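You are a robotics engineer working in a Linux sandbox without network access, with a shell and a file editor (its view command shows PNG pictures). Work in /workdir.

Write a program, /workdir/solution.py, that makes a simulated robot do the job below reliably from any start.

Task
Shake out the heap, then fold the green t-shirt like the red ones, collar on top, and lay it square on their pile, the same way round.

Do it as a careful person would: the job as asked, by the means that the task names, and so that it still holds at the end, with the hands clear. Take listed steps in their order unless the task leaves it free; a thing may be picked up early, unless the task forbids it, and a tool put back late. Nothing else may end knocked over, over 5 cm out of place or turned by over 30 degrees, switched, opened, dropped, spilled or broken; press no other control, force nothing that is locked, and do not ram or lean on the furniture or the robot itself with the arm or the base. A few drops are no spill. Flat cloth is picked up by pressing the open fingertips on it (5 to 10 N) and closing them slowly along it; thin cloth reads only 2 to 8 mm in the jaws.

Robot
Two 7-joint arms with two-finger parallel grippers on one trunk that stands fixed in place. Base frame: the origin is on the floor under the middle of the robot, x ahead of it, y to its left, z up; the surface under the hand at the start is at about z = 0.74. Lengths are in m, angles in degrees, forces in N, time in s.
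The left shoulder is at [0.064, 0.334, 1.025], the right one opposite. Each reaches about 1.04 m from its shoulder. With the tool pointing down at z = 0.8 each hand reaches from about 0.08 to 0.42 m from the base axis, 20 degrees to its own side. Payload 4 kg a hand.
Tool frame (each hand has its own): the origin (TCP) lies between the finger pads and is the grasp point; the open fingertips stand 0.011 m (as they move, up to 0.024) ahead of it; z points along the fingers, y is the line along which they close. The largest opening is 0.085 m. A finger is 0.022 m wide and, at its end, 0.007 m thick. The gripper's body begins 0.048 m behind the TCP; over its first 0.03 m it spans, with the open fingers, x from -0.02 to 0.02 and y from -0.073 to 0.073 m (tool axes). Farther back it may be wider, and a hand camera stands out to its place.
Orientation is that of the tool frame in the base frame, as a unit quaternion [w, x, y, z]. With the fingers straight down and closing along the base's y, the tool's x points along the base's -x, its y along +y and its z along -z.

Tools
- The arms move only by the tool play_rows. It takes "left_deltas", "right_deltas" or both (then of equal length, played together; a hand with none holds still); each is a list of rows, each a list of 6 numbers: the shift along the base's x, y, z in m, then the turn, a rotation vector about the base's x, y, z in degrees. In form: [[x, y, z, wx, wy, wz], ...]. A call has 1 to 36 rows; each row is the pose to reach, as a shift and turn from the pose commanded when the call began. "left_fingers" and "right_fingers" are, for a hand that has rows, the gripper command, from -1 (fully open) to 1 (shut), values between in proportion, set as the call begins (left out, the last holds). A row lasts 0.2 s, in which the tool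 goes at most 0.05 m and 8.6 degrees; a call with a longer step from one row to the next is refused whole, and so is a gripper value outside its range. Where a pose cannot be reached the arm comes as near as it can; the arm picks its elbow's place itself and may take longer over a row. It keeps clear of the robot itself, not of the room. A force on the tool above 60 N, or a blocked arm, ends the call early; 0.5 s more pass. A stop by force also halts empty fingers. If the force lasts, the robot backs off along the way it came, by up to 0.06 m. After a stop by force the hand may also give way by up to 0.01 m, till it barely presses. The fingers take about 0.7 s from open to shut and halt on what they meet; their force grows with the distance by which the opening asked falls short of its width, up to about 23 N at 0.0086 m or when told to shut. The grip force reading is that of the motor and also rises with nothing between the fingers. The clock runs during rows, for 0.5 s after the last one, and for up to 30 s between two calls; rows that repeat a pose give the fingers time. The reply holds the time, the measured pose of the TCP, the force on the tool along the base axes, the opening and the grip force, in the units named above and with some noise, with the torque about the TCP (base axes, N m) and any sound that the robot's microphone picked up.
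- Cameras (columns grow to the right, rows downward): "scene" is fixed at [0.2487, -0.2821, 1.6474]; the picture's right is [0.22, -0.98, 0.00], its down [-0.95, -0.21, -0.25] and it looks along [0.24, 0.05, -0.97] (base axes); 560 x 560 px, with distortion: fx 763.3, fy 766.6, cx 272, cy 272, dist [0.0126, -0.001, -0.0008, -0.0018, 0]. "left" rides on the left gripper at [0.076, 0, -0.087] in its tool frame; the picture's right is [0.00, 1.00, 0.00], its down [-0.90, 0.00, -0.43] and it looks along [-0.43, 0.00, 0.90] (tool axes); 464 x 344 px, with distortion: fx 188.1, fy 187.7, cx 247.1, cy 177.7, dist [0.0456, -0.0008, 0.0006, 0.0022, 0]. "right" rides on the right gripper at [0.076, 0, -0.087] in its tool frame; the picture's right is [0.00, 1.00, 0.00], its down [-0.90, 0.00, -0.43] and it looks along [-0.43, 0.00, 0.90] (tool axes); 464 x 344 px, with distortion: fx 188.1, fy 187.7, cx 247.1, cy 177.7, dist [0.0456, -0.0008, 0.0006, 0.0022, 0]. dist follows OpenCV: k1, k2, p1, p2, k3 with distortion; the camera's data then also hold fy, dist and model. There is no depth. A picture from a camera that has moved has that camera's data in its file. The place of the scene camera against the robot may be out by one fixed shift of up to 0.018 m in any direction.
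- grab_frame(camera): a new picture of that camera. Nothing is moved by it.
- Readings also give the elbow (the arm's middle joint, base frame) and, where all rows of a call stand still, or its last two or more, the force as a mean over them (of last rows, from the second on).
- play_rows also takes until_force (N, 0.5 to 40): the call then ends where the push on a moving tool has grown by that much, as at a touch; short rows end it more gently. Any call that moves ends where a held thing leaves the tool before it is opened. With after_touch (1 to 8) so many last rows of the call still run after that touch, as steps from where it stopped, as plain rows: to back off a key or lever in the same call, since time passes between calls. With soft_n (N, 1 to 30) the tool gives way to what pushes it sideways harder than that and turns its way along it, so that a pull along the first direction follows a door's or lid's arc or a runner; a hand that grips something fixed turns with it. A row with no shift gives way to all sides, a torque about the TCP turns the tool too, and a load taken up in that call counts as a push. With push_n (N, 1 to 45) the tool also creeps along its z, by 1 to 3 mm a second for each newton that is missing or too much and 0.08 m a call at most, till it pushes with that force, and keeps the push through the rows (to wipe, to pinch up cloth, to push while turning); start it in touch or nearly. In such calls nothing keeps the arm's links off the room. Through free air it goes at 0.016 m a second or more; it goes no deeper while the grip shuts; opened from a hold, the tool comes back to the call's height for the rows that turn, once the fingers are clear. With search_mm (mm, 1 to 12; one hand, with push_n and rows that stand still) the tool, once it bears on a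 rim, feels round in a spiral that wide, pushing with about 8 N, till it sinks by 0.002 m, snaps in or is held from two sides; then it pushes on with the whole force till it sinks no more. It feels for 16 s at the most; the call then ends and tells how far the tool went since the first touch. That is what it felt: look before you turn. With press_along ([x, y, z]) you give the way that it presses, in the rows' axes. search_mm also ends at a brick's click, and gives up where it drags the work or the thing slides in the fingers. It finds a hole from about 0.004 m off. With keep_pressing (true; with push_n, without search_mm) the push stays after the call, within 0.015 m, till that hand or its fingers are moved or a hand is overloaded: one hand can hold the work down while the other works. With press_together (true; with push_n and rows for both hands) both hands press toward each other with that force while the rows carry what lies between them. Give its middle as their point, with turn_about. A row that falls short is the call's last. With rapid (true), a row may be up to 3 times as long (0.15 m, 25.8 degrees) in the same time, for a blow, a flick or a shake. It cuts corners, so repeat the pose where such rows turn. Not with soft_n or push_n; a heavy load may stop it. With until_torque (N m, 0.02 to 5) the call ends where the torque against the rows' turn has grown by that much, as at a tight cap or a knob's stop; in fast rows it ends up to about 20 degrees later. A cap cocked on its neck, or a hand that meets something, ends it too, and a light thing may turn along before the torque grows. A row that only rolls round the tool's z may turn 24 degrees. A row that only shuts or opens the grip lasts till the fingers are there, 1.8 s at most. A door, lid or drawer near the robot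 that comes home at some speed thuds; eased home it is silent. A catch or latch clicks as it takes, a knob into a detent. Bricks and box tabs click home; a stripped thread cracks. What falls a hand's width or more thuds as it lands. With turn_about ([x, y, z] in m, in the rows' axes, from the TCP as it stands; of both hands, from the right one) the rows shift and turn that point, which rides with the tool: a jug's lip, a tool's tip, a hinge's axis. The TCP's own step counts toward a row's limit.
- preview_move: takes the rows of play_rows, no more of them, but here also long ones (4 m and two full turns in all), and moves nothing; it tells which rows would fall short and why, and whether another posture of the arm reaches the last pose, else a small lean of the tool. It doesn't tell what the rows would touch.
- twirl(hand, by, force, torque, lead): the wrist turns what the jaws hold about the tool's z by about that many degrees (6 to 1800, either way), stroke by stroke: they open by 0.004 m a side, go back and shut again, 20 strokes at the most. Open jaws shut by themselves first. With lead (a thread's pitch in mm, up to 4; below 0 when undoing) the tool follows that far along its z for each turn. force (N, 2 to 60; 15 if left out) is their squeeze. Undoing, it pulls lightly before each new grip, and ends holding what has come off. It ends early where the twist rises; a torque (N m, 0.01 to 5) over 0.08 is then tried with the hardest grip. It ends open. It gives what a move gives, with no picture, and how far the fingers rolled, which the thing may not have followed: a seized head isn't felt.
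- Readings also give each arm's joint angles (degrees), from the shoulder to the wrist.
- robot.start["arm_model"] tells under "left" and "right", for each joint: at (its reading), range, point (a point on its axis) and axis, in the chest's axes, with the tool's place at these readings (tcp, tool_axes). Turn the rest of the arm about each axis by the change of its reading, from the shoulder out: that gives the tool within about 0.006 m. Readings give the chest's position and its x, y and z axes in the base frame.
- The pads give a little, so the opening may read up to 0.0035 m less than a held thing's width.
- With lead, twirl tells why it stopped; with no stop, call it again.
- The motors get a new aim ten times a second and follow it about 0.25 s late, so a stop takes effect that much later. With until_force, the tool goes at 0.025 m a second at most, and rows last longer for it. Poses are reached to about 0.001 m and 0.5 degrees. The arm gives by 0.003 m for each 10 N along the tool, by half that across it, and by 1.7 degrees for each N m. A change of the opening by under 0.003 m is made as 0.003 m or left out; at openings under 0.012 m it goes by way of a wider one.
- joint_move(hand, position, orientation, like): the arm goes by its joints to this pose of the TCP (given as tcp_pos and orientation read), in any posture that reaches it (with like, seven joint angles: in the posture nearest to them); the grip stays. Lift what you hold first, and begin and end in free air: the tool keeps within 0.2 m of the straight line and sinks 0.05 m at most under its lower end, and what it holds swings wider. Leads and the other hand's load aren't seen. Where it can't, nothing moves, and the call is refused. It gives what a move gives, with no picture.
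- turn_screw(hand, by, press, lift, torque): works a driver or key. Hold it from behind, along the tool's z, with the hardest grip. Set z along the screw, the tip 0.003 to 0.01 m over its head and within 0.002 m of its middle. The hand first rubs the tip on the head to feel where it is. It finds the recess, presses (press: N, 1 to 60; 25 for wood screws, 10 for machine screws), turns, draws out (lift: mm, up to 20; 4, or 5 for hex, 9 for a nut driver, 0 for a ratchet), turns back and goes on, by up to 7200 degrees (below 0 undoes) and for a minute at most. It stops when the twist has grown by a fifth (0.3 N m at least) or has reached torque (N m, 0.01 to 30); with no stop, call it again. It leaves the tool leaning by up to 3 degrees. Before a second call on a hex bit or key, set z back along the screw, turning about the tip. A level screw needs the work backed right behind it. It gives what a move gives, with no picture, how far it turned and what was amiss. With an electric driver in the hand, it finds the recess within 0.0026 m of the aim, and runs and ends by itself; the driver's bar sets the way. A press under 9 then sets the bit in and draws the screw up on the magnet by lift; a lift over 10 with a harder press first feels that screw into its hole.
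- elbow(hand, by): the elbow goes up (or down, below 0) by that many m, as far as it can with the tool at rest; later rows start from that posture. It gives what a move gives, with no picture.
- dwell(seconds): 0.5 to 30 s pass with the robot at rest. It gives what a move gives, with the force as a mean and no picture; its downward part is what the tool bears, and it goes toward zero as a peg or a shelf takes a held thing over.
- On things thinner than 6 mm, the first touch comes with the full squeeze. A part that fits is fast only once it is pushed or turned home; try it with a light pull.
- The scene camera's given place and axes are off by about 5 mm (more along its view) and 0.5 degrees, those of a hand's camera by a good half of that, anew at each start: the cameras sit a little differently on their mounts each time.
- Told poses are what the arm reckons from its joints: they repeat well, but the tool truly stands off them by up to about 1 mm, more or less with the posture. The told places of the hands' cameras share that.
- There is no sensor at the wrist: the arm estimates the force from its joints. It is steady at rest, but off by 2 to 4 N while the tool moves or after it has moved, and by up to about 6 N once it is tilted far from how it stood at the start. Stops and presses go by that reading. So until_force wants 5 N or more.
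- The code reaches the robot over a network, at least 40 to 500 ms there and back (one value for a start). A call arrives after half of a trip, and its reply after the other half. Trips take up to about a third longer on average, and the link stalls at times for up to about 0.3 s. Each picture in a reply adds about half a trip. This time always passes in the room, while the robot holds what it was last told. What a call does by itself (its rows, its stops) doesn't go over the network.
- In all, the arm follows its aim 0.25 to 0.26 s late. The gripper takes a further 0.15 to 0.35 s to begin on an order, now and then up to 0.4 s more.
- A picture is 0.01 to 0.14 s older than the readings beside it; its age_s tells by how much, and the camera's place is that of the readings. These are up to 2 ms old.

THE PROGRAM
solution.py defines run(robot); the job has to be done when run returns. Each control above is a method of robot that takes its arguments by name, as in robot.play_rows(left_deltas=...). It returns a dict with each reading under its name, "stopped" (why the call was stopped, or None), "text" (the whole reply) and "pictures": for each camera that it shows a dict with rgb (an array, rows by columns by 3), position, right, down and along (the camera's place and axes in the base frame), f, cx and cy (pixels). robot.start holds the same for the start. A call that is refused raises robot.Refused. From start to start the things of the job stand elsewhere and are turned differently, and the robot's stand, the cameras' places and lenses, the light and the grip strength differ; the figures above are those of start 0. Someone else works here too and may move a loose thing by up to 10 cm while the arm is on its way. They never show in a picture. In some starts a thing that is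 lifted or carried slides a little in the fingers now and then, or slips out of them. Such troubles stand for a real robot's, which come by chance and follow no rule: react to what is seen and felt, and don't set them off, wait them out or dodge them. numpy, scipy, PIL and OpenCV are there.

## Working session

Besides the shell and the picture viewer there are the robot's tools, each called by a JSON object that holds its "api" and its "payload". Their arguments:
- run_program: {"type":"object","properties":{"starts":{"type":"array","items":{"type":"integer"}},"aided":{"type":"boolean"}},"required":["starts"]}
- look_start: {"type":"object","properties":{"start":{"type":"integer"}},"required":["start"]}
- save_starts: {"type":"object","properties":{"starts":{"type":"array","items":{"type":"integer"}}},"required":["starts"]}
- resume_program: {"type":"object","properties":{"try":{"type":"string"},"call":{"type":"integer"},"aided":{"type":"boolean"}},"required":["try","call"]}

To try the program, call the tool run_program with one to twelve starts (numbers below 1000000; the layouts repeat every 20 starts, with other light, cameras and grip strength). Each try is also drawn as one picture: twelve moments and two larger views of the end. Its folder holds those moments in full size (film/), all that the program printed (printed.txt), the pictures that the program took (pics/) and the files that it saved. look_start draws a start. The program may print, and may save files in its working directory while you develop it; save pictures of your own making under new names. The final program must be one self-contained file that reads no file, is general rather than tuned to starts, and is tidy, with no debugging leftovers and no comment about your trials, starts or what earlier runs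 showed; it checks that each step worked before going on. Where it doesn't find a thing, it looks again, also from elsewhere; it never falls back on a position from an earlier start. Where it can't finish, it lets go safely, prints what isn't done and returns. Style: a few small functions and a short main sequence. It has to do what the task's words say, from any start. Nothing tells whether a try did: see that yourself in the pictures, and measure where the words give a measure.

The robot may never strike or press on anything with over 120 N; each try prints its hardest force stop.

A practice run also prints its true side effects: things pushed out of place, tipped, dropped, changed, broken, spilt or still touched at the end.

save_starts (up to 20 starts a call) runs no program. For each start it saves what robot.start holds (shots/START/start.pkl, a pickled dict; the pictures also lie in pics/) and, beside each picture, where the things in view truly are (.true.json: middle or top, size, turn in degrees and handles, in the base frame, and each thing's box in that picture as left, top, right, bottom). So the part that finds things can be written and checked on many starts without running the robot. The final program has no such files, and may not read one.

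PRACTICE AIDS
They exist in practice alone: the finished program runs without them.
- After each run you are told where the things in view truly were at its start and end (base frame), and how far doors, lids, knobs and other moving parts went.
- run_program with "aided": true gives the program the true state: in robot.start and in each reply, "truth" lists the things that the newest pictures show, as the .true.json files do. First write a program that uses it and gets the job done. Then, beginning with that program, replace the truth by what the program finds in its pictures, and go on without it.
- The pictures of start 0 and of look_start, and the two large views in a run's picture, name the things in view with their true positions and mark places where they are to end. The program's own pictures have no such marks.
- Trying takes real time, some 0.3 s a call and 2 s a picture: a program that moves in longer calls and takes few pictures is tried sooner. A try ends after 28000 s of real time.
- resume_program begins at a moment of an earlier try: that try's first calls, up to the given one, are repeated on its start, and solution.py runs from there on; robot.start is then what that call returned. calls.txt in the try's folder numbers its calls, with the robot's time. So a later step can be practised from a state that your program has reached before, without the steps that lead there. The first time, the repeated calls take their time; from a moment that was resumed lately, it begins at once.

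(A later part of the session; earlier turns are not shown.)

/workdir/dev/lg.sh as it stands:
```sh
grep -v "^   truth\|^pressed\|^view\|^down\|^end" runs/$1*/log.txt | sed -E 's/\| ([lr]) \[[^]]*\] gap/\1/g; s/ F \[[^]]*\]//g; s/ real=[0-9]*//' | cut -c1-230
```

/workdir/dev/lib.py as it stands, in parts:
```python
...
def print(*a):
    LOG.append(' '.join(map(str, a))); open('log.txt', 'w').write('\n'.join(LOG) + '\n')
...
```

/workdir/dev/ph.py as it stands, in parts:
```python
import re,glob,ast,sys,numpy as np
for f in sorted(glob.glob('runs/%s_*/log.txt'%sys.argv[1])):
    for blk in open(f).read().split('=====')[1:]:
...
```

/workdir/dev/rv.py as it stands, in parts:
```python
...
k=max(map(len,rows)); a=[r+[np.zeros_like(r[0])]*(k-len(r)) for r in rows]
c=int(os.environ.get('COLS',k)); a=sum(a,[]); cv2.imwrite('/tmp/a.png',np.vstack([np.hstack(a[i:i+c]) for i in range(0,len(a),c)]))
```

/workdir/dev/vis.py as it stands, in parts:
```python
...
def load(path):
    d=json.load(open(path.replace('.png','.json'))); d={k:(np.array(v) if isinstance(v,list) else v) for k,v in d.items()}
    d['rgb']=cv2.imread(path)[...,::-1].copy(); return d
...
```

{"api": "run_program", "payload": {"starts": [24,26,29,30,31,33,34,35,36,37,38,39], "aided": true}}

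```text
start 24: the program ran to its end; ended at 177 s after 78 calls; force stops 0; side effects: none; picture: runs/023_start24/film.png
truly, at the start (base frame, m): green t-shirt middle [0.609, -0.427, 0.77], its own corners (two of the hem, then the upper outer ends) [[0.539, -0.435, 0.742], [0.594, -0.429, 0.741], [0.645, -0.529, 0.741], [0.549, -0.352, 0.741]], the middle of its top edge [0.695, -0.454, 0.744], 20% lying open; folded red t-shirt middle [0.58, -0.047, 0.771], turned -62.0 degrees; address label middle [0.508, 0.21, 0.815], turned -90.0 degrees; folded red t-shirt middle [0.586, -0.043, 0.75], turned -64.0 degrees; label feeder middle [0.551, 0.21, 0.777], turned -90.0 degrees
truly, at the end (base frame, m): green t-shirt middle [0.558, -0.052, 0.796], its own corners (two of the hem, then the upper outer ends) [[0.627, 0.011, 0.783], [0.569, -0.089, 0.783], [0.555, -0.071, 0.787], [0.581, -0.042, 0.8]], the middle of its top edge [0.675, -0.007, 0.789], 29% lying open; address label middle [0.508, 0.21, 0.815], turned -90.0 degrees; folded red t-shirt middle [0.58, -0.047, 0.771], turned -62.0 degrees; folded red t-shirt middle [0.586, -0.043, 0.75], turned -64.0 degrees
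truly, parts that move: red mailer right inner wall turns from 90 (shut) to 0 (open) degrees: 0 at the start, 0 to 0 on the way, 0 at the end; red mailer right wall top turns from 90 (shut) to 0 (open) degrees: 0 at the start, 0 to 0 on the way, 0 at the end; red mailer right outer wall turns from 90 (shut) to 0 (open) degrees: -0 at the start, -0 to -0 on the way, -0 at the end; red mailer right front ear turns from 90 (shut) to 0 (open) degrees: -0 at the start, -0 to -0 on the way, -0 at the end; red mailer right back ear turns from 90 (shut) to 0 (open) degrees: 0 at the start, 0 to 0 on the way, 0 at the end; red mailer right lid wing turns from 90 (shut) to 0 (open) degrees: 0 at the start, 0 to 0 on the way, 0 at the end

start 26: the program ran to its end; ended at 196 s after 81 calls; force stops 0; side effects: none; picture: runs/023_start26/film.png
truly, at the start (base frame, m): green t-shirt middle [0.609, -0.277, 0.77], its own corners (two of the hem, then the upper outer ends) [[0.538, -0.285, 0.742], [0.593, -0.279, 0.741], [0.645, -0.379, 0.741], [0.549, -0.202, 0.741]], the middle of its top edge [0.695, -0.304, 0.744], 20% lying open; folded red t-shirt middle [0.493, 0.029, 0.771], turned -65.0 degrees; folded red t-shirt middle [0.5, 0.035, 0.75], turned -68.0 degrees; address label middle [0.508, 0.36, 0.815], turned -90.0 degrees
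truly, at the end (base frame, m): green t-shirt middle [0.486, 0.031, 0.794], its own corners (two of the hem, then the upper outer ends) [[0.574, 0.093, 0.783], [0.59, 0.057, 0.783], [0.474, 0.058, 0.783], [0.498, 0.023, 0.79]], the middle of its top edge [0.587, 0.059, 0.796], 30% lying open; folded red t-shirt middle [0.493, 0.029, 0.771], turned -65.0 degrees; folded red t-shirt middle [0.5, 0.035, 0.75], turned -68.0 degrees
truly, parts that move: red mailer right inner wall turns from 90 (shut) to 0 (open) degrees: 0 at the start, 0 to 0 on the way, 0 at the end; red mailer right wall top turns from 90 (shut) to 0 (open) degrees: 0 at the start, 0 to 0 on the way, 0 at the end

start 29: the program ran to its end; ended at 213 s after 90 calls; force stops 0; side effects: none; picture: runs/023_start29/film.png
truly, at the start (base frame, m): green t-shirt middle [0.509, -0.377, 0.77], its own corners (two of the hem, then the upper outer ends) [[0.438, -0.385, 0.742], [0.493, -0.379, 0.741], [0.545, -0.479, 0.741], [0.449, -0.302, 0.741]], the middle of its top edge [0.595, -0.404, 0.744], 20% lying open; folded red t-shirt middle [0.377, -0.014, 0.771], turned -65.0 degrees; folded red t-shirt middle [0.385, -0.008, 0.75], turned -68.0 degrees; address label middle [0.408, 0.26, 0.815], turned -90.0 degrees; shirt basket middle [0.801, -0.035, 0.782], turned -76.0 degrees; label feeder middle [0.451, 0.26, 0.777], turned -90.0 degrees
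truly, at the end (base frame, m): green t-shirt middle [0.368, -0.02, 0.795], its own corners (two of the hem, then the upper outer ends) [[0.454, 0.051, 0.783], [0.489, 0.004, 0.783], [0.374, 0.0, 0.782], [0.38, -0.035, 0.79]], the middle of its top edge [0.463, 0.025, 0.796], 29% lying open; folded red t-shirt middle [0.38, -0.019, 0.771], turned -66.0 degrees; folded red t-shirt middle [0.387, -0.012, 0.75], turned -68.0 degrees
truly, parts that move: red mailer right inner wall turns from 90 (shut) to 0 (open) degrees: 0 at the start, 0 to 0 on the way, 0 at the end; red mailer right wall top turns from 90 (shut) to 0 (open) degrees: 0 at the start, 0 to 0 on the way, 0 at the end; red mailer right back ear turns from 90 (shut) to 0 (open) degrees: 0 at the start, 0 to 0 on the way, 0 at the end; red mailer right lid wing turns from 90 (shut) to 0 (open) degrees: 0 at the start, 0 to 0 on the way, 0 at the end; red mailer right outer wall turns from 90 (shut) to 0 (open) degrees: -0 at the start, -0 to -0 on the way, -0 at the end; red mailer right front ear turns from 90 (shut) to 0 (open) degrees: -0 at the start, -0 to -0 on the way, -0 at the end

start 30: the program ran to its end; ended at 214 s after 92 calls; force stops 0; side effects: none; picture: runs/023_start30/film.png
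truly, at the start (base frame, m): green t-shirt middle [0.509, -0.377, 0.77], its own corners (two of the hem, then the upper outer ends) [[0.438, -0.385, 0.742], [0.493, -0.379, 0.741], [0.545, -0.479, 0.741], [0.449, -0.302, 0.741]], the middle of its top edge [0.595, -0.404, 0.744], 20% lying open; folded red t-shirt middle [0.465, -0.105, 0.771], turned -99.0 degrees; folded red t-shirt middle [0.475, -0.108, 0.75], turned -102.0 degrees; address label middle [0.408, 0.26, 0.815], turned -90.0 degrees; label feeder middle [0.451, 0.26, 0.777], turned -90.0 degrees
truly, at the end (base frame, m): green t-shirt middle [0.451, -0.097, 0.794], its own corners (two of the hem, then the upper outer ends) [[0.565, -0.077, 0.783], [0.546, -0.139, 0.783], [0.465, -0.083, 0.782], [0.451, -0.097, 0.792]], the middle of its top edge [0.553, -0.12, 0.795], 30% lying open; folded red t-shirt middle [0.464, -0.108, 0.771], turned -99.0 degrees; folded red t-shirt middle [0.475, -0.109, 0.75], turned -102.0 degrees
truly, parts that move: red mailer right inner wall turns from 90 (shut) to 0 (open) degrees: 0 at the start, 0 to 0 on the way, 0 at the end; red mailer right wall top turns from 90 (shut) to 0 (open) degrees: 0 at the start, 0 to 0 on the way, 0 at the end; red mailer right outer wall turns from 90 (shut) to 0 (open) degrees: -0 at the start, -0 to -0 on the way, -0 at the end; red mailer right back ear turns from 90 (shut) to 0 (open) degrees: 0 at the start, 0 to 0 on the way, 0 at the end; red mailer right lid wing turns from 90 (shut) to 0 (open) degrees: 0 at the start, 0 to 0 on the way, 0 at the end

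start 31: the program ran to its end; ended at 219 s after 83 calls; force stops 0; side effects: none; picture: runs/023_start31/film.png
truly, at the start (base frame, m): green t-shirt middle [0.491, -0.403, 0.77], its own corners (two of the hem, then the upper outer ends) [[0.562, -0.395, 0.742], [0.507, -0.401, 0.741], [0.455, -0.301, 0.741], [0.551, -0.478, 0.741]], the middle of its top edge [0.405, -0.376, 0.744], 20% lying open; folded red t-shirt middle [0.419, -0.084, 0.771], turned -69.0 degrees; folded red t-shirt middle [0.427, -0.076, 0.75], turned -72.0 degrees; address label middle [0.408, 0.26, 0.815], turned -90.0 degrees; label feeder middle [0.451, 0.26, 0.777], turned -90.0 degrees
truly, at the end (base frame, m): green t-shirt middle [0.41, -0.082, 0.793], its own corners (two of the hem, then the upper outer ends) [[0.488, -0.014, 0.783], [0.51, -0.062, 0.783], [0.422, -0.054, 0.782], [0.427, -0.09, 0.793]], the middle of its top edge [0.518, -0.054, 0.796], 29% lying open; folded red t-shirt middle [0.42, -0.087, 0.771], turned -69.0 degrees; folded red t-shirt middle [0.427, -0.076, 0.75], turned -72.0 degrees
truly, parts that move: red mailer right inner wall turns from 90 (shut) to 0 (open) degrees: 0 at the start, 0 to 0 on the way, 0 at the end; red mailer right wall top turns from 90 (shut) to 0 (open) degrees: 0 at the start, 0 to 0 on the way, 0 at the end; red mailer right outer wall turns from 90 (shut) to 0 (open) degrees: -0 at the start, -0 to -0 on the way, -0 at the end; red mailer right back ear turns from 90 (shut) to 0 (open) degrees: 0 at the start, 0 to 0 on the way, 0 at the end; red mailer right lid wing turns from 90 (shut) to 0 (open) degrees: 0 at the start, 0 to 0 on the way, 0 at the end

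start 33: the program ran to its end; ended at 185 s after 77 calls; force stops 0; side effects: none; picture: runs/023_start33/film.png
truly, at the start (base frame, m): green t-shirt middle [0.509, -0.327, 0.77], its own corners (two of the hem, then the upper outer ends) [[0.438, -0.335, 0.742], [0.493, -0.329, 0.741], [0.545, -0.429, 0.741], [0.449, -0.252, 0.741]], the middle of its top edge [0.595, -0.354, 0.744], 20% lying open; folded red t-shirt middle [0.406, 0.107, 0.771], turned -79.0 degrees; folded red t-shirt middle [0.416, 0.119, 0.75], turned -82.0 degrees; shirt basket middle [0.787, 0.07, 0.782], turned -85.0 degrees
truly, at the end (base frame, m): green t-shirt middle [0.403, 0.104, 0.793], its own corners (two of the hem, then the upper outer ends) [[0.491, 0.155, 0.783], [0.504, 0.108, 0.783], [0.412, 0.108, 0.783], [0.435, 0.091, 0.791]], the middle of its top edge [0.516, 0.111, 0.792], 29% lying open; folded red t-shirt middle [0.406, 0.107, 0.771], turned -79.0 degrees; address label middle [0.408, 0.31, 0.815], turned -90.0 degrees; folded red t-shirt middle [0.416, 0.119, 0.75], turned -82.0 degrees
truly, parts that move: red mailer right inner wall turns from 90 (shut) to 0 (open) degrees: 0 at the start, 0 to 0 on the way, 0 at the end; red mailer right wall top turns from 90 (shut) to 0 (open) degrees: 0 at the start, 0 to 0 on the way, 0 at the end; red mailer right back ear turns from 90 (shut) to 0 (open) degrees: 0 at the start, 0 to 0 on the way, 0 at the end; red mailer right lid wing turns from 90 (shut) to 0 (open) degrees: 0 at the start, 0 to 0 on the way, 0 at the end; red mailer right outer wall turns from 90 (shut) to 0 (open) degrees: -0 at the start, -0 to -0 on the way, -0 at the end; red mailer right front ear turns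 from 90 (shut) to 0 (open) degrees: -0 at the start, -0 to -0 on the way, -0 at the end; red mailer front wall turns from 90 (shut) to 0 (open) degrees: 0 at the start, 0 to 0 on the way, 0 at the end

start 34: the program ran to its end; ended at 226 s after 89 calls; force stops 0; side effects: none; picture: runs/023_start34/film.png
truly, at the start (base frame, m): green t-shirt middle [0.509, -0.377, 0.77], its own corners (two of the hem, then the upper outer ends) [[0.438, -0.385, 0.742], [0.493, -0.379, 0.741], [0.545, -0.479, 0.741], [0.449, -0.302, 0.741]], the middle of its top edge [0.595, -0.404, 0.744], 20% lying open; folded red t-shirt middle [0.447, -0.019, 0.771], turned -99.0 degrees; folded red t-shirt middle [0.457, -0.022, 0.75], turned -102.0 degrees; shirt basket middle [0.83, -0.014, 0.782], turned -91.0 degrees; label feeder middle [0.451, 0.26, 0.777], turned -90.0 degrees
truly, at the end (base frame, m): green t-shirt middle [0.44, -0.012, 0.793], its own corners (two of the hem, then the upper outer ends) [[0.554, 0.008, 0.783], [0.541, -0.05, 0.783], [0.468, 0.006, 0.782], [0.448, -0.025, 0.793]], the middle of its top edge [0.547, -0.032, 0.796], 29% lying open; folded red t-shirt middle [0.447, -0.021, 0.771], turned -99.0 degrees; folded red t-shirt middle [0.457, -0.022, 0.75], turned -102.0 degrees; address label middle [0.408, 0.26, 0.815], turned -90.0 degrees
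truly, parts that move: red mailer right inner wall turns from 90 (shut) to 0 (open) degrees: 0 at the start, 0 to 0 on the way, 0 at the end; red mailer right wall top turns from 90 (shut) to 0 (open) degrees: 0 at the start, 0 to 0 on the way, 0 at the end; red mailer right outer wall turns from 90 (shut) to 0 (open) degrees: -0 at the start, -0 to -0 on the way, -0 at the end; red mailer right back ear turns from 90 (shut) to 0 (open) degrees: 0 at the start, 0 to 0 on the way, 0 at the end; red mailer right front ear turns from 90 (shut) to 0 (open) degrees: -0 at the start, -0 to -0 on the way, -0 at the end

start 35: the program ran to its end; ended at 215 s after 94 calls; force stops 0; side effects: none; picture: runs/023_start35/film.png
truly, at the start (base frame, m): green t-shirt middle [0.492, -0.402, 0.77], its own corners (two of the hem, then the upper outer ends) [[0.562, -0.394, 0.742], [0.507, -0.401, 0.741], [0.455, -0.301, 0.741], [0.551, -0.478, 0.741]], the middle of its top edge [0.405, -0.376, 0.744], 20% lying open; folded red t-shirt middle [0.388, -0.062, 0.771], turned -98.0 degrees; folded red t-shirt middle [0.398, -0.065, 0.75], turned -101.0 degrees; address label middle [0.408, 0.26, 0.815], turned -90.0 degrees; label feeder middle [0.451, 0.26, 0.777], turned -90.0 degrees
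truly, at the end (base frame, m): green t-shirt middle [0.375, -0.057, 0.794], its own corners (two of the hem, then the upper outer ends) [[0.473, -0.035, 0.783], [0.477, -0.091, 0.783], [0.406, -0.036, 0.782], [0.372, -0.071, 0.799]], the middle of its top edge [0.482, -0.076, 0.79], 29% lying open; folded red t-shirt middle [0.388, -0.062, 0.771], turned -98.0 degrees; folded red t-shirt middle [0.398, -0.065, 0.75], turned -101.0 degrees
truly, parts that move: red mailer right inner wall turns from 90 (shut) to 0 (open) degrees: 0 at the start, 0 to 0 on the way, 0 at the end; red mailer right back ear turns from 90 (shut) to 0 (open) degrees: 0 at the start, 0 to 0 on the way, 0 at the end; red mailer right lid wing turns from 90 (shut) to 0 (open) degrees: 0 at the start, 0 to 0 on the way, 0 at the end; red mailer right outer wall turns from 90 (shut) to 0 (open) degrees: -0 at the start, -0 to -0 on the way, -0 at the end; red mailer right front ear turns from 90 (shut) to 0 (open) degrees: -0 at the start, -0 to -0 on the way, -0 at the end; red mailer right wall top turns from 90 (shut) to 0 (open) degrees: 0 at the start, 0 to 0 on the way, 0 at the end

start 36: the program ran to its end; ended at 448 s after 177 calls; force stops 0; side effects: none; picture: runs/023_start36/film.png
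truly, at the start (base frame, m): green t-shirt middle [0.541, -0.453, 0.77], its own corners (two of the hem, then the upper outer ends) [[0.612, -0.445, 0.742], [0.557, -0.451, 0.741], [0.505, -0.351, 0.741], [0.601, -0.528, 0.741]], the middle of its top edge [0.455, -0.426, 0.744], 20% lying open; folded red t-shirt middle [0.513, -0.075, 0.771], turned -71.0 degrees; folded red t-shirt middle [0.521, -0.065, 0.75], turned -74.0 degrees; address label middle [0.458, 0.21, 0.815], turned -90.0 degrees; label feeder middle [0.501, 0.21, 0.777], turned -90.0 degrees; shirt basket middle [0.886, -0.033, 0.782], turned -88.0 degrees
truly, at the end (base frame, m): green t-shirt middle [0.502, -0.072, 0.797], its own corners (two of the hem, then the upper outer ends) [[0.582, -0.021, 0.788], [0.591, -0.054, 0.783], [0.517, -0.057, 0.789], [0.518, -0.07, 0.794]], the middle of its top edge [0.605, -0.037, 0.789], 28% lying open; folded red t-shirt middle [0.513, -0.075, 0.771], turned -71.0 degrees; address label middle [0.458, 0.21, 0.815], turned -90.0 degrees; folded red t-shirt middle [0.521, -0.065, 0.75], turned -74.0 degrees
truly, parts that move: red mailer right inner wall turns from 90 (shut) to 0 (open) degrees: 0 at the start, 0 to 0 on the way, 0 at the end; red mailer right wall top turns from 90 (shut) to 0 (open) degrees: 0 at the start, 0 to 0 on the way, 0 at the end; red mailer right back ear turns from 90 (shut) to 0 (open) degrees: 0 at the start, 0 to 0 on the way, 0 at the end; red mailer right lid wing turns from 90 (shut) to 0 (open) degrees: 0 at the start, 0 to 0 on the way, 0 at the end; red mailer right outer wall turns from 90 (shut) to 0 (open) degrees: -0 at the start, -0 to -0 on the way, -0 at the end

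start 37: the program ran to its end; ended at 257 s after 90 calls; force stops 0; side effects: none; picture: runs/023_start37/film.png
truly, at the start (base frame, m): green t-shirt middle [0.491, -0.353, 0.77], its own corners (two of the hem, then the upper outer ends) [[0.562, -0.345, 0.742], [0.507, -0.351, 0.741], [0.455, -0.251, 0.741], [0.551, -0.428, 0.741]], the middle of its top edge [0.405, -0.326, 0.744], 20% lying open; folded red t-shirt middle [0.419, -0.031, 0.771], turned -97.0 degrees; folded red t-shirt middle [0.429, -0.034, 0.75], turned -99.0 degrees; address label middle [0.408, 0.31, 0.815], turned -90.0 degrees; label feeder middle [0.451, 0.31, 0.777], turned -90.0 degrees
truly, at the end (base frame, m): green t-shirt middle [0.421, -0.033, 0.793], its own corners (two of the hem, then the upper outer ends) [[0.52, -0.019, 0.783], [0.528, -0.055, 0.782], [0.446, -0.003, 0.782], [0.427, -0.051, 0.79]], the middle of its top edge [0.524, -0.05, 0.794], 29% lying open; folded red t-shirt middle [0.419, -0.03, 0.771], turned -96.0 degrees; folded red t-shirt middle [0.429, -0.034, 0.75], turned -99.0 degrees
truly, parts that move: red mailer right inner wall turns from 90 (shut) to 0 (open) degrees: 0 at the start, 0 to 0 on the way, 0 at the end; red mailer right wall top turns from 90 (shut) to 0 (open) degrees: 0 at the start, 0 to 0 on the way, 0 at the end; red mailer right outer wall turns from 90 (shut) to 0 (open) degrees: -0 at the start, -0 to -0 on the way, -0 at the end; red mailer right front ear turns from 90 (shut) to 0 (open) degrees: -0 at the start, -0 to -0 on the way, -0 at the end

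start 38: the program ran to its end; ended at 230 s after 91 calls; force stops 0; side effects: none; picture: runs/023_start38/film.png
truly, at the start (base frame, m): green t-shirt middle [0.509, -0.377, 0.77], its own corners (two of the hem, then the upper outer ends) [[0.438, -0.385, 0.742], [0.493, -0.379, 0.741], [0.545, -0.479, 0.741], [0.449, -0.302, 0.741]], the middle of its top edge [0.595, -0.404, 0.744], 20% lying open; folded red t-shirt middle [0.43, -0.078, 0.771], turned -60.0 degrees; folded red t-shirt middle [0.436, -0.073, 0.75], turned -62.0 degrees; address label middle [0.408, 0.26, 0.815], turned -90.0 degrees; label feeder middle [0.451, 0.26, 0.777], turned -90.0 degrees; shirt basket middle [0.798, 0.011, 0.782], turned -107.0 degrees
truly, at the end (base frame, m): green t-shirt middle [0.422, -0.076, 0.793], its own corners (two of the hem, then the upper outer ends) [[0.495, 0.007, 0.783], [0.536, -0.049, 0.783], [0.434, -0.04, 0.785], [0.427, -0.101, 0.787]], the middle of its top edge [0.514, -0.018, 0.789], 29% lying open; folded red t-shirt middle [0.43, -0.078, 0.771], turned -60.0 degrees; folded red t-shirt middle [0.436, -0.073, 0.75], turned -62.0 degrees
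truly, parts that move: red mailer right inner wall turns from 90 (shut) to 0 (open) degrees: 0 at the start, 0 to 0 on the way, 0 at the end; red mailer right wall top turns from 90 (shut) to 0 (open) degrees: 0 at the start, 0 to 0 on the way, 0 at the end

start 39: the program ran to its end; ended at 224 s after 93 calls; force stops 0; side effects: none; picture: runs/023_start39/film.png
truly, at the start (base frame, m): green t-shirt middle [0.491, -0.403, 0.77], its own corners (two of the hem, then the upper outer ends) [[0.562, -0.395, 0.742], [0.507, -0.401, 0.741], [0.455, -0.301, 0.741], [0.551, -0.478, 0.741]], the middle of its top edge [0.405, -0.376, 0.744], 20% lying open; folded red t-shirt middle [0.438, -0.008, 0.771], turned -85.0 degrees; folded red t-shirt middle [0.45, -0.001, 0.75], turned -87.0 degrees; address label middle [0.408, 0.26, 0.815], turned -90.0 degrees; label feeder middle [0.451, 0.26, 0.777], turned -90.0 degrees
truly, at the end (base frame, m): green t-shirt middle [0.438, -0.005, 0.794], its own corners (two of the hem, then the upper outer ends) [[0.541, 0.057, 0.783], [0.527, -0.035, 0.785], [0.474, 0.015, 0.782], [0.442, -0.026, 0.788]], the middle of its top edge [0.545, 0.005, 0.786], 28% lying open; folded red t-shirt middle [0.439, -0.013, 0.771], turned -85.0 degrees; folded red t-shirt middle [0.451, -0.005, 0.75], turned -87.0 degrees; address label middle [0.408, 0.26, 0.815], turned -90.0 degrees
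truly, parts that move: red mailer right inner wall turns from 90 (shut) to 0 (open) degrees: 0 at the start, 0 to 0 on the way, 0 at the end; red mailer right wall top turns from 90 (shut) to 0 (open) degrees: 0 at the start, 0 to 0 on the way, 0 at the end; red mailer right outer wall turns from 90 (shut) to 0 (open) degrees: -0 at the start, -0 to -0 on the way, -0 at the end; red mailer right back ear turns from 90 (shut) to 0 (open) degrees: 0 at the start, 0 to 0 on the way, 0 at the end; red mailer right lid wing turns from 90 (shut) to 0 (open) degrees: 0 at the start, 0 to 0 on the way, 0 at the end; red mailer right front ear turns from 90 (shut) to 0 (open) degrees: -0 at the start, -0 to -0 on the way, -0 at the end
```

```bash
cd /workdir; cat > dev/ev.py <<'EOF'
import sys,re,ast,json,numpy as np,glob,cv2
# ev.py run : the last truth of each start in the frame of the pile as it stood at the start, and a sheet of end views
ims=[]
for d in sorted(glob.glob('runs/%s_start*'%sys.argv[1]),key=lambda d:int(d.split('start')[1])):
    n=int(d.split('start')[1]); T=sum([json.load(open(f))['things'] for f in glob.glob('shots/%d/pics/*.true.json'%(n%20))],[])
    R=[t for t in T if 'red t-' in t['name'] and t['centre'][2]>0.76][0]
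    L=open(d+'/log.txt').read().splitlines()
    c=np.array(R['centre']); h=np.radians(R['yaw']+90); A=np.array([[np.cos(h),np.sin(h),0],[-np.sin(h),np.cos(h),0],[0,0,1]])
    loc=lambda p:(1000*(np.array(p)-[c[0],c[1],0.782])@A.T).round().astype(int)
    gaps=[ '%.1f'%(1000*float(g)) for l in [l for l in L if l.startswith('up')][-2:] for g in re.findall(r'gap (\S+)',l)]
    print(n,'gaps',*gaps,'res',*[l[7:].replace('.','') for l in L if l.startswith('result')][-3:],'fits',sum(l.startswith('fit') for l in L),[l[:60] for l in L if 'MISHAP' in l or l.startswith('  lower')])
    tr=[l for l in L if l.startswith('   truth')]
    if tr:
        own,neck,op,top,cor=ast.literal_eval('['+re.sub(r'(\]|\d) (?=[\[\d])',r'\1,',tr[-1][9:])+']'); C=loc(cor)[:,:2]; C=sorted(C.tolist(),key=lambda q:(q[0]>0,q[1]))
        print('    hem',*loc(own[:2])[:,:2].tolist(),'neck',loc(neck).tolist(),'top %d'%(1000*(top-.782)),'cor',*C)
    E=sorted(glob.glob(d+'/raw*_end.png'))
    if E:
        im=cv2.imread(E[-1]); s=0.001; u,v=np.meshgrid(np.arange(280),np.arange(300)); P=c[:2]+np.dstack([(150-v)*s,(140-u)*s])@A[:2,:2]
        m=cv2.remap(im,((0.4-P[...,1])/0.002).astype(np.float32),((1.1-P[...,0])/0.002).astype(np.float32),cv2.INTER_CUBIC)
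        cv2.rectangle(m,(140-94,150-114),(140+94,150+114),(255,255,255),1); cv2.putText(m,str(n),(3,14),0,0.5,(255,0,0),1); ims.append(m)
while len(ims)%4: ims.append(np.zeros_like(ims[0]))
cv2.imwrite('/tmp/a.png',np.vstack([np.hstack(ims[i:i+4]) for i in range(0,len(ims),4)]))
EOF
python dev/ev.py 023
```

```text
24 gaps 3.7 3.1 4.3 4.3 res [ -8  66   2 115] [ 4 15 -4 66] [ 3  5 -7  1] fits 3 []
    hem [69, 29] [-29, -32] neck [103, -9, 7] top 41 cor [-116, -93] [-102, 90] [93, -85] [93, 73]
26 gaps 4.3 5.9 6.7 3.5 res [-15  60   6  90] [-15  22   0  64] [-9  9  4  4] fits 3 []
    hem [100, 24] [100, -16] neck [98, -13, 14] top 39 cor [-104, -91] [-96, 95] [115, -78] [114, 88]
29 gaps 6.0 5.3 4.5 4.0 res [-12  66  -1 101] [-11  21  -2  75] [-4  2  0  5] fits 4 []
    hem [97, 26] [109, -31] neck [94, -1, 14] top 40 cor [-108, -90] [-107, 75] [114, -85] [106, 94]
30 gaps 4.8 4.8 4.8 6.1 res [ -8  63  -4 103] [-6 22 -7 72] [-3  6 -7  9] fits 4 []
    hem [94, 43] [85, -21] neck [89, -1, 13] top 36 cor [-108, -90] [-107, 90] [109, -85] [99, 95]
31 gaps 4.9 6.7 4.3 4.3 res [ -9  54   1 100] [-7 23  1 55] [-2  3  0 12] fits 3 []
    hem [90, 41] [93, -12] neck [103, -7, 14] top 32 cor [-109, -82] [-100, 100] [101, -85] [102, 97]
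33 gaps 4.8 5.5 6.4 4.4 res [-12  68   5  84] [-12  25   6  53] [-6  9  7  4] fits 3 []
    hem [93, 31] [96, -18] neck [109, -17, 10] top 32 cor [-103, -97] [-99, 84] [103, -97] [97, 88]
34 gaps 6.4 6.8 4.4 5.6 res [ -5  59  -6 103] [-4 17 -7 65] [ 1 -1 -5 11] fits 4 []
    hem [101, 43] [98, -16] neck [101, 3, 14] top 35 cor [-111, -79] [-102, 100] [104, -84] [104, 97]
35 gaps 6.7 4.3 5.6 4.8 res [-10  57  -5  85] [-6 19 -4 58] [-1  2 -5  6] fits 4 []
    hem [80, 39] [92, -16] neck [95, -1, 8] top 34 cor [-110, -87] [-117, 85] [100, -83] [74, 99]
36 gaps 4.4 6.4 4.4 4.8 res [-12  67   0 102] [-11  20  -4  72] [-7 -1 -4  6] fits 10 []
    hem [83, 29] [81, -6] neck [99, 6, 7] top 44 cor [-99, -77] [-104, 89] [85, -88] [104, 93]
37 gaps 6.8 4.4 4.4 4.4 res [-17  56   6  89] [-19  21   8  66] [-17   9   6   1] fits 4 []
    hem [99, 24] [111, -11] neck [107, -6, 12] top 32 cor [-89, -94] [-95, 86] [126, -80] [112, 91]
38 gaps 7.1 6.0 5.2 5.2 res [-15  54  -2  89] [-13  21   0  50] [-8  3  2  7] fits 4 []
    hem [99, 41] [106, -28] neck [103, 10, 7] top 37 cor [-104, -83] [-105, 87] [110, -84] [103, 91]
39 gaps 6.0 5.3 6.8 4.1 res [-18  60   9  92] [-14  19   9  73] [-12   4   1   6] fits 4 []
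    hem [108, 56] [86, -35] neck [108, 4, 4] top 31 cor [-100, -82] [-94, 94] [103, -95] [104, 97]
```

View /tmp/a.png

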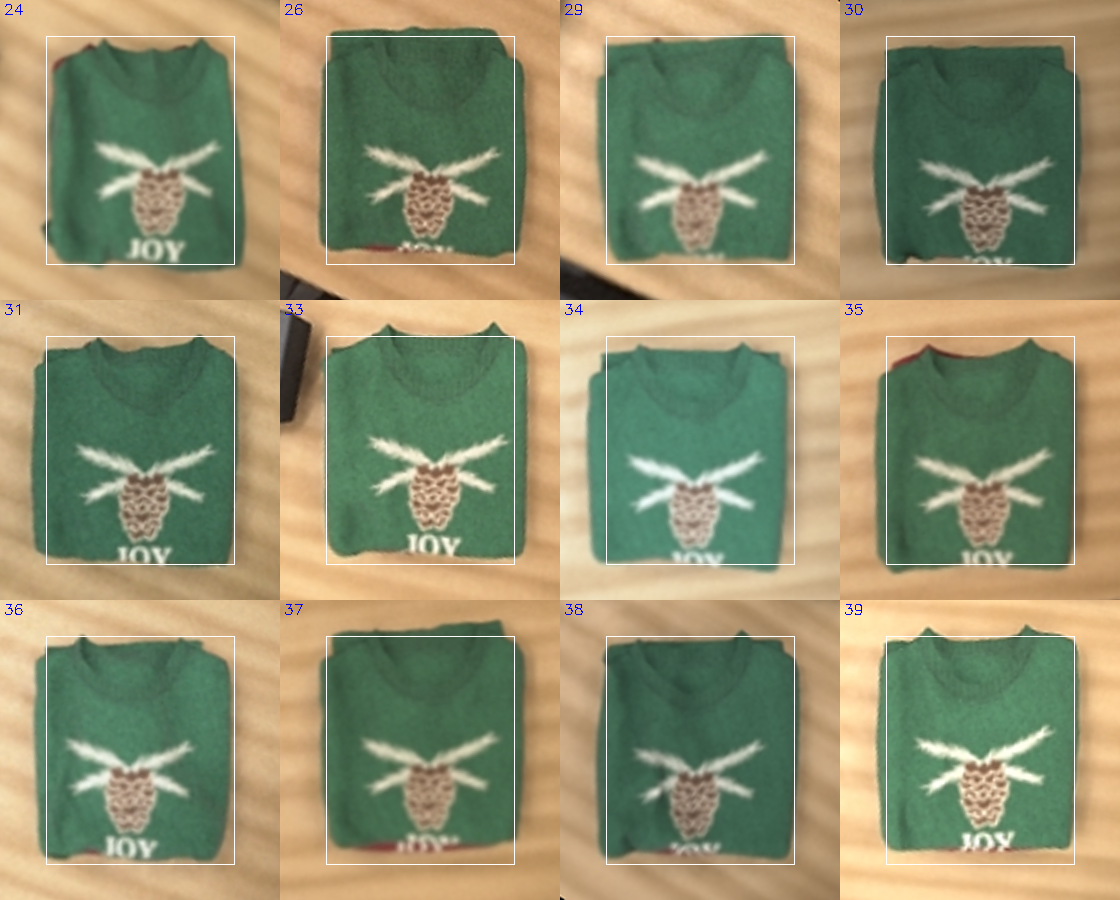

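```bash
cd /workdir; head -1 runs/023_start3[79]/log.txt; grep "^fit\|^strip" runs/023_start36/log.txt; for n in 24 26 29 30 31 33 34 35 37 38 39; do echo $n $(grep "^fit" runs/023_start$n/log.txt | tail -1); done; COLS=7 python dev/tv.py 0.62 023 36 survey strip
```

```text
==> runs/023_start37/log.txt <==
layout 12 12

==> runs/023_start39/log.txt <==
layout 10 10
fit m0.15 o0.01 a0.026 top 0.00 hem 0.00 up 0 spreads 0 [ 0.371 -0.487] 57
strip 0.4430261182947424 0.8137239184137073
fit m0.48 o0.01 a0.087 top 0.92 hem 0.00 up 0 spreads 0 [ 0.425 -0.624] 34
fit m0.48 o0.02 a0.102 top 0.00 hem 0.88 up 0 spreads 0 [ 0.761 -0.495] 177
fit m0.69 o0.01 a0.129 top 0.94 hem 0.96 up 1 spreads 1 [ 0.744 -0.354] 192
strip 0.35847087453439563 0.8963361418434364
fit m0.38 o0.01 a0.081 top 0.62 hem 0.00 up 1 spreads 0 [ 0.48  -0.662] 52
fit m0.40 o0.02 a0.084 top 0.00 hem 0.69 up 0 spreads 0 [ 0.496 -0.188] 272
fit m0.29 o0.03 a0.049 top 0.00 hem 0.00 up 0 spreads 0 [ 0.861 -0.28 ] 218
fit m0.35 o0.01 a0.080 top 0.00 hem 0.67 up 0 spreads 0 [ 0.829 -0.419] 180
fit m0.57 o0.02 a0.118 top 0.01 hem 0.80 up 1 spreads 1 [ 0.577 -0.642] 109
fit m0.72 o0.01 a0.134 top 0.93 hem 0.89 up 1 spreads 2 [ 0.746 -0.365] 192
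24 fit m0.73 o0.03 a0.135 top 0.94 hem 0.92 up 1 spreads 1 [ 0.754 -0.369] 189
26 fit m0.70 o0.00 a0.128 top 0.87 hem 0.89 up 1 spreads 1 [ 0.753 -0.37 ] 190
29 fit m0.80 o0.01 a0.134 top 0.95 hem 0.91 up 1 spreads 1 [ 0.75 -0.367] 190
30 fit m0.66 o0.01 a0.128 top 0.92 hem 0.80 up 1 spreads 1 [ 0.743 -0.342] 194
31 fit m0.74 o0.00 a0.132 top 0.93 hem 0.88 up 1 spreads 1 [ 0.754 -0.38 ] 189
33 fit m0.74 o0.01 a0.132 top 0.94 hem 0.97 up 1 spreads 1 [ 0.748 -0.36 ] 191
34 fit m0.72 o0.02 a0.134 top 0.94 hem 0.90 up 1 spreads 1 [ 0.753 -0.367] 189
35 fit m0.72 o0.01 a0.130 top 0.95 hem 0.96 up 1 spreads 1 [ 0.753 -0.365] 190
37 fit m0.68 o0.02 a0.131 top 0.91 hem 0.91 up 1 spreads 1 [ 0.749 -0.355] 192
38 fit m0.63 o0.02 a0.132 top 0.90 hem 0.66 up 1 spreads 1 [ 0.738 -0.342] 194
39 fit m0.68 o0.04 a0.137 top 0.89 hem 0.87 up 1 spreads 1 [ 0.75 -0.353] 192
```

View /tmp/a.png

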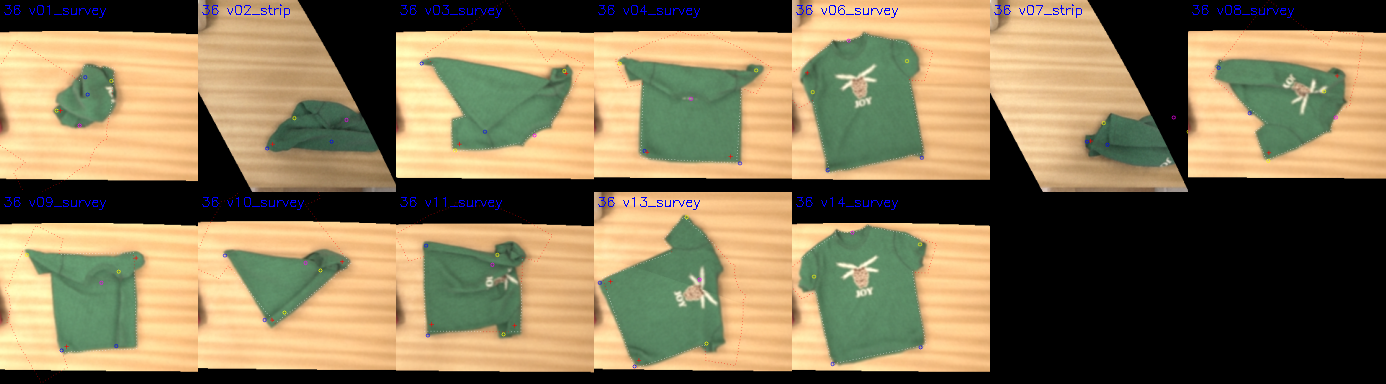

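```bash
cd /workdir; sh dev/lg.sh 023_start24 | tail -17 | grep -v "reset\|  R"; for n in 24 26 29 30 31 33 34 35 36 37 38 39; do python - $n <<'EOF'
import sys,re,ast,numpy as np
L=open('runs/023_start%s/log.txt'%sys.argv[1]).read().splitlines()
i=max(k for k,l in enumerate(L) if l.startswith('fit'))
own,neck,op,top,cor=ast.literal_eval('['+re.sub(r'(\]|\d) (?=[\[\d])',r'\1,',L[i-1][9:])+']')
sh=[l for l in L[i:] if l.startswith('shut')][0]; P=np.array([ast.literal_eval(p)[:2] for p in re.findall(r'\| . (\[.*?\]) gap',sh)])
m=P.mean(0); t=(P[0]-P[1])/np.linalg.norm(P[0]-P[1]); n=np.array([t[1],-t[0]])
f=lambda p:(1000*np.array([(np.array(p[:2])-m)@n,(np.array(p[:2])-m)@t])).round()
G=[l for l in L[i:] if l.startswith('  G')]; g=lambda l:re.search(r'hem (.*) slv.*neck (.*) top',l).groups()
print(sys.argv[1],'flat neck',f(neck),'hem',f(own[0]),f(own[1]),'| hung z',[q[2] for q in ast.literal_eval(g(G[0])[0])],ast.literal_eval(g(G[0])[1])[2],'| laid',*g(G[1]))
EOF
done; S=300 COLS=4 python - <<'EOF'
import cv2,glob,numpy as np
d='runs/023_start24/'
E=sorted(glob.glob(d+'v*_end.png')); L=sorted(glob.glob(d+'pics/*_left.png'))[-6:]
a=[cv2.resize(cv2.imread(f)[160:360,120:320],(330,330),interpolation=cv2.INTER_CUBIC) for f in E[:2]]+[cv2.resize(cv2.imread(f)[20:280,110:370],(330,330),interpolation=cv2.INTER_CUBIC) for f in (L[2],L[4])]
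cv2.imwrite('/tmp/a.png',np.hstack(a))
EOF
```

```text
hung t=116.7 l 0.0028 r 0.0037
  G hem [[67, 149, 73], [84, -127, 61]] slv [[113, -131, 139], [107, 186, 128]] neck [123, 1, 64] top 276 open 0.15 cor [[99, 189, 143], [84, -127, 61], [158, -170, 127], [165, 191, 121]]
  G hem [[36, 111, -40], [68, -104, -41]] slv [[24, -127, -34], [3, 227, -41]] neck [108, 2, 4] top 21 open 0.48 cor [[-100, 159, -31], [-99, -140, -25], [42, -178, -33], [23, 211, -40]]
result [ -8.  66.   2. 115.]
shut t=144.4 l 0.0037 r 0.0037
up t=146.8 l 0.0037 r 0.0031
  G hem [[72, 106, -33], [-28, -31, 1]] slv [[-32, -9, 5], [6, 173, -36]] neck [101, -41, 1] top 40 open 0.36 cor [[-106, 112, 12], [-102, -111, 9], [117, -90, 9], [6, 173, -36]]
result [ 4. 15. -4. 66.]
shut t=167.0 l 0.0043 r 0.0043
up t=168.6 l 0.0043 r 0.0043
  G hem [[70, 31, 1], [-28, -30, 1]] slv [[-32, -7, 5], [4, 6, 18]] neck [104, -8, 7] top 42 open 0.29 cor [[-100, 93, 6], [-116, -91, 17], [94, -83, 4], [95, 74, 15]]
result [ 3.  5. -7.  1.]
24 flat neck [207.  -4.] hem [-203.  162.] [-213. -151.] | hung z [73, 61] 64 | laid [[36, 111, -40], [68, -104, -41]] [108, 2, 4]
26 flat neck [194.  -2.] hem [-208.  147.] [-206. -136.] | hung z [58, 50] 76 | laid [[52, 129, -38], [82, -98, -40]] [97, 8, 6]
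29 flat neck [194.  -2.] hem [-209.  142.] [-220. -139.] | hung z [55, 49] 74 | laid [[55, 136, -40], [74, -111, -41]] [96, 13, 6]
30 flat neck [196.   3.] hem [-171.  139.] [-211. -140.] | hung z [58, 50] 73 | laid [[59, 127, -38], [91, -104, -40]] [94, 14, 5]
31 flat neck [200.   1.] hem [-198.  155.] [-191. -134.] | hung z [59, 67] 64 | laid [[54, 104, -37], [88, -111, -38]] [107, 11, 7]
33 flat neck [205.  -3.] hem [-190.  149.] [-192. -148.] | hung z [73, 62] 64 | laid [[92, 117, -16], [75, -107, -41]] [107, 4, 8]
34 flat neck [201.   3.] hem [-207.  158.] [-216. -159.] | hung z [54, 61] 64 | laid [[46, 121, -40], [76, -106, -41]] [105, 15, 7]
35 flat neck [201.  -2.] hem [-194.  162.] [-204. -143.] | hung z [63, 62] 68 | laid [[39, 131, -41], [85, -114, -40]] [104, 15, 7]
36 flat neck [199.   4.] hem [-202.  154.] [-208. -133.] | hung z [69, 56] 71 | laid [[27, 108, -41], [102, -98, -21]] [102, 20, 7]
37 flat neck [196.   1.] hem [-184.  156.] [-215. -146.] | hung z [55, 51] 70 | laid [[51, 142, -40], [74, -107, -41]] [102, 13, 6]
38 flat neck [200.  11.] hem [-143.  151.] [-202. -147.] | hung z [51, 59] 69 | laid [[41, 129, -40], [75, -99, -40]] [102, 28, 6]
39 flat neck [206.  -2.] hem [-195.  162.] [-210. -147.] | hung z [53, 67] 62 | laid [[48, 123, -41], [99, -93, -14]] [108, 18, 6]
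```

View /tmp/a.png

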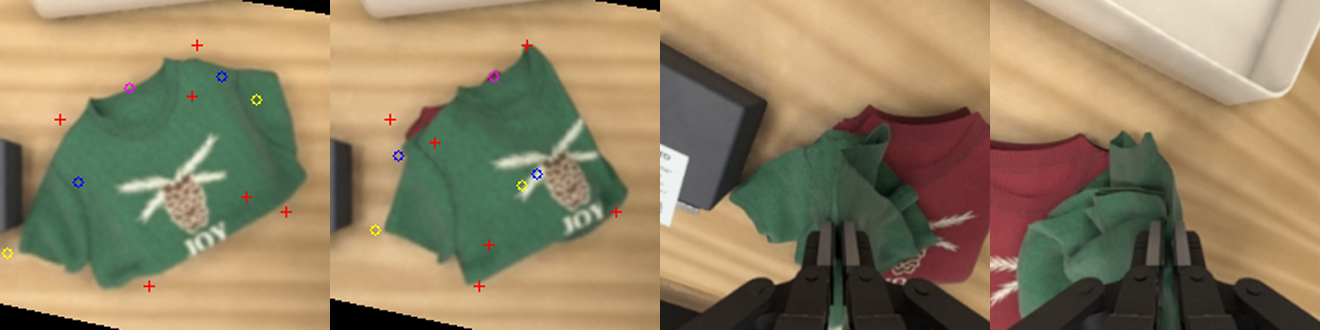

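```bash
cd /workdir; for n in 24 26 29 30 31 33 34 35 36 37 38 39; do python - $n <<'EOF'
import sys,re,ast,numpy as np
L=open('runs/023_start%s/log.txt'%sys.argv[1]).read().splitlines()
S=[l for l in L if l.startswith(('pressed','shut'))][-6:]; out=[]
for p,s in zip(S[::2],S[1::2]):
    P=re.findall(r'\| . (\[.*?\]) gap (\S+) F (\[.*?\])',p); Q=re.findall(r'\| . (\[.*?\]) gap (\S+) F (\[.*?\])',s)
    dt=float(re.search(r't=(\S+)',s)[1])-float(re.search(r't=(\S+)',p)[1])
    out.append(' '.join('z%2.0f F%.0f g%.1f'%(1000*ast.literal_eval(a[0])[2],ast.literal_eval(a[2])[2],1000*float(b[1])) for a,b in zip(P,Q))+' %.1fs'%dt)
print(sys.argv[1],' | '.join(out))
EOF
done; grep "^pressed" runs/023_start24/log.txt | tail -2 | cut -c1-200
```

```text
24 z 4 F7 g5.6 z 1 F8 g3.7 5.6s | z46 F7 g3.7 z45 F7 g3.7 5.6s | z44 F6 g4.3 z46 F5 g4.3 3.2s
26 z 5 F7 g4.3 z 1 F7 g4.1 5.6s | z46 F6 g5.1 z42 F7 g6.5 5.6s | z43 F6 g7.3 z46 F8 g3.5 5.7s
29 z 5 F6 g3.2 z 1 F6 g3.5 2.5s | z42 F7 g6.5 z45 F8 g6.0 5.6s | z44 F6 g4.5 z42 F7 g4.0 5.7s
30 z 3 F8 g3.2 z 1 F8 g3.5 1.5s | z44 F7 g4.8 z43 F7 g6.1 5.6s | z42 F7 g4.8 z46 F7 g6.1 2.2s
31 z 4 F7 g3.5 z 1 F8 g3.5 2.8s | z43 F9 g4.9 z44 F6 g6.7 3.9s | z43 F8 g4.9 z44 F6 g4.9 3.5s
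33 z 4 F7 g2.8 z 1 F8 g4.4 5.6s | z43 F8 g4.8 z44 F8 g6.0 5.5s | z44 F7 g6.9 z44 F6 g4.4 5.6s
34 z 3 F6 g3.6 z 1 F7 g3.2 2.6s | z44 F6 g6.4 z43 F6 g7.2 3.8s | z42 F5 g4.4 z43 F7 g6.8 3.2s
35 z 4 F7 g3.2 z 1 F7 g3.2 3.0s | z42 F9 g7.2 z45 F7 g4.8 3.0s | z45 F5 g6.0 z41 F6 g5.3 5.6s
36 z 4 F6 g3.2 z 2 F7 g6.8 5.6s | z47 F5 g6.8 z42 F7 g6.8 5.6s | z43 F5 g4.4 z47 F8 g6.4 5.6s
37 z 4 F8 g3.1 z 2 F7 g4.8 6.0s | z43 F5 g6.8 z44 F8 g4.4 2.8s | z43 F7 g4.4 z43 F7 g7.1 6.0s
38 z 4 F6 g2.8 z 1 F7 g4.1 5.6s | z44 F6 g7.6 z44 F7 g6.0 5.6s | z43 F7 g5.2 z45 F7 g6.0 5.6s
39 z 5 F5 g4.4 z 1 F7 g3.6 5.7s | z45 F7 g6.0 z44 F7 g6.0 5.7s | z43 F7 g7.1 z44 F8 g4.1 5.7s
pressed t=138.8 real=1163 | l [0.665, -0.072, 0.046, 208.0, 8.0, -6.0] gap 0.0524 F [-1.5, 1.0, 7.0] | r [0.542, -0.138, 0.045, 209.0, 21.0, 12.0] gap 0.0524 F [-0.5, -1.8, 7.1]
pressed t=163.8 real=1474 | l [0.609, 0.033, 0.044, 208.0, -0.0, -1.0] gap 0.0533 F [-0.9, -0.1, 5.9] | r [0.484, -0.031, 0.046, 209.0, 21.0, 11.0] gap 0.0527 F [2.3, -1.9, 4.7]
```

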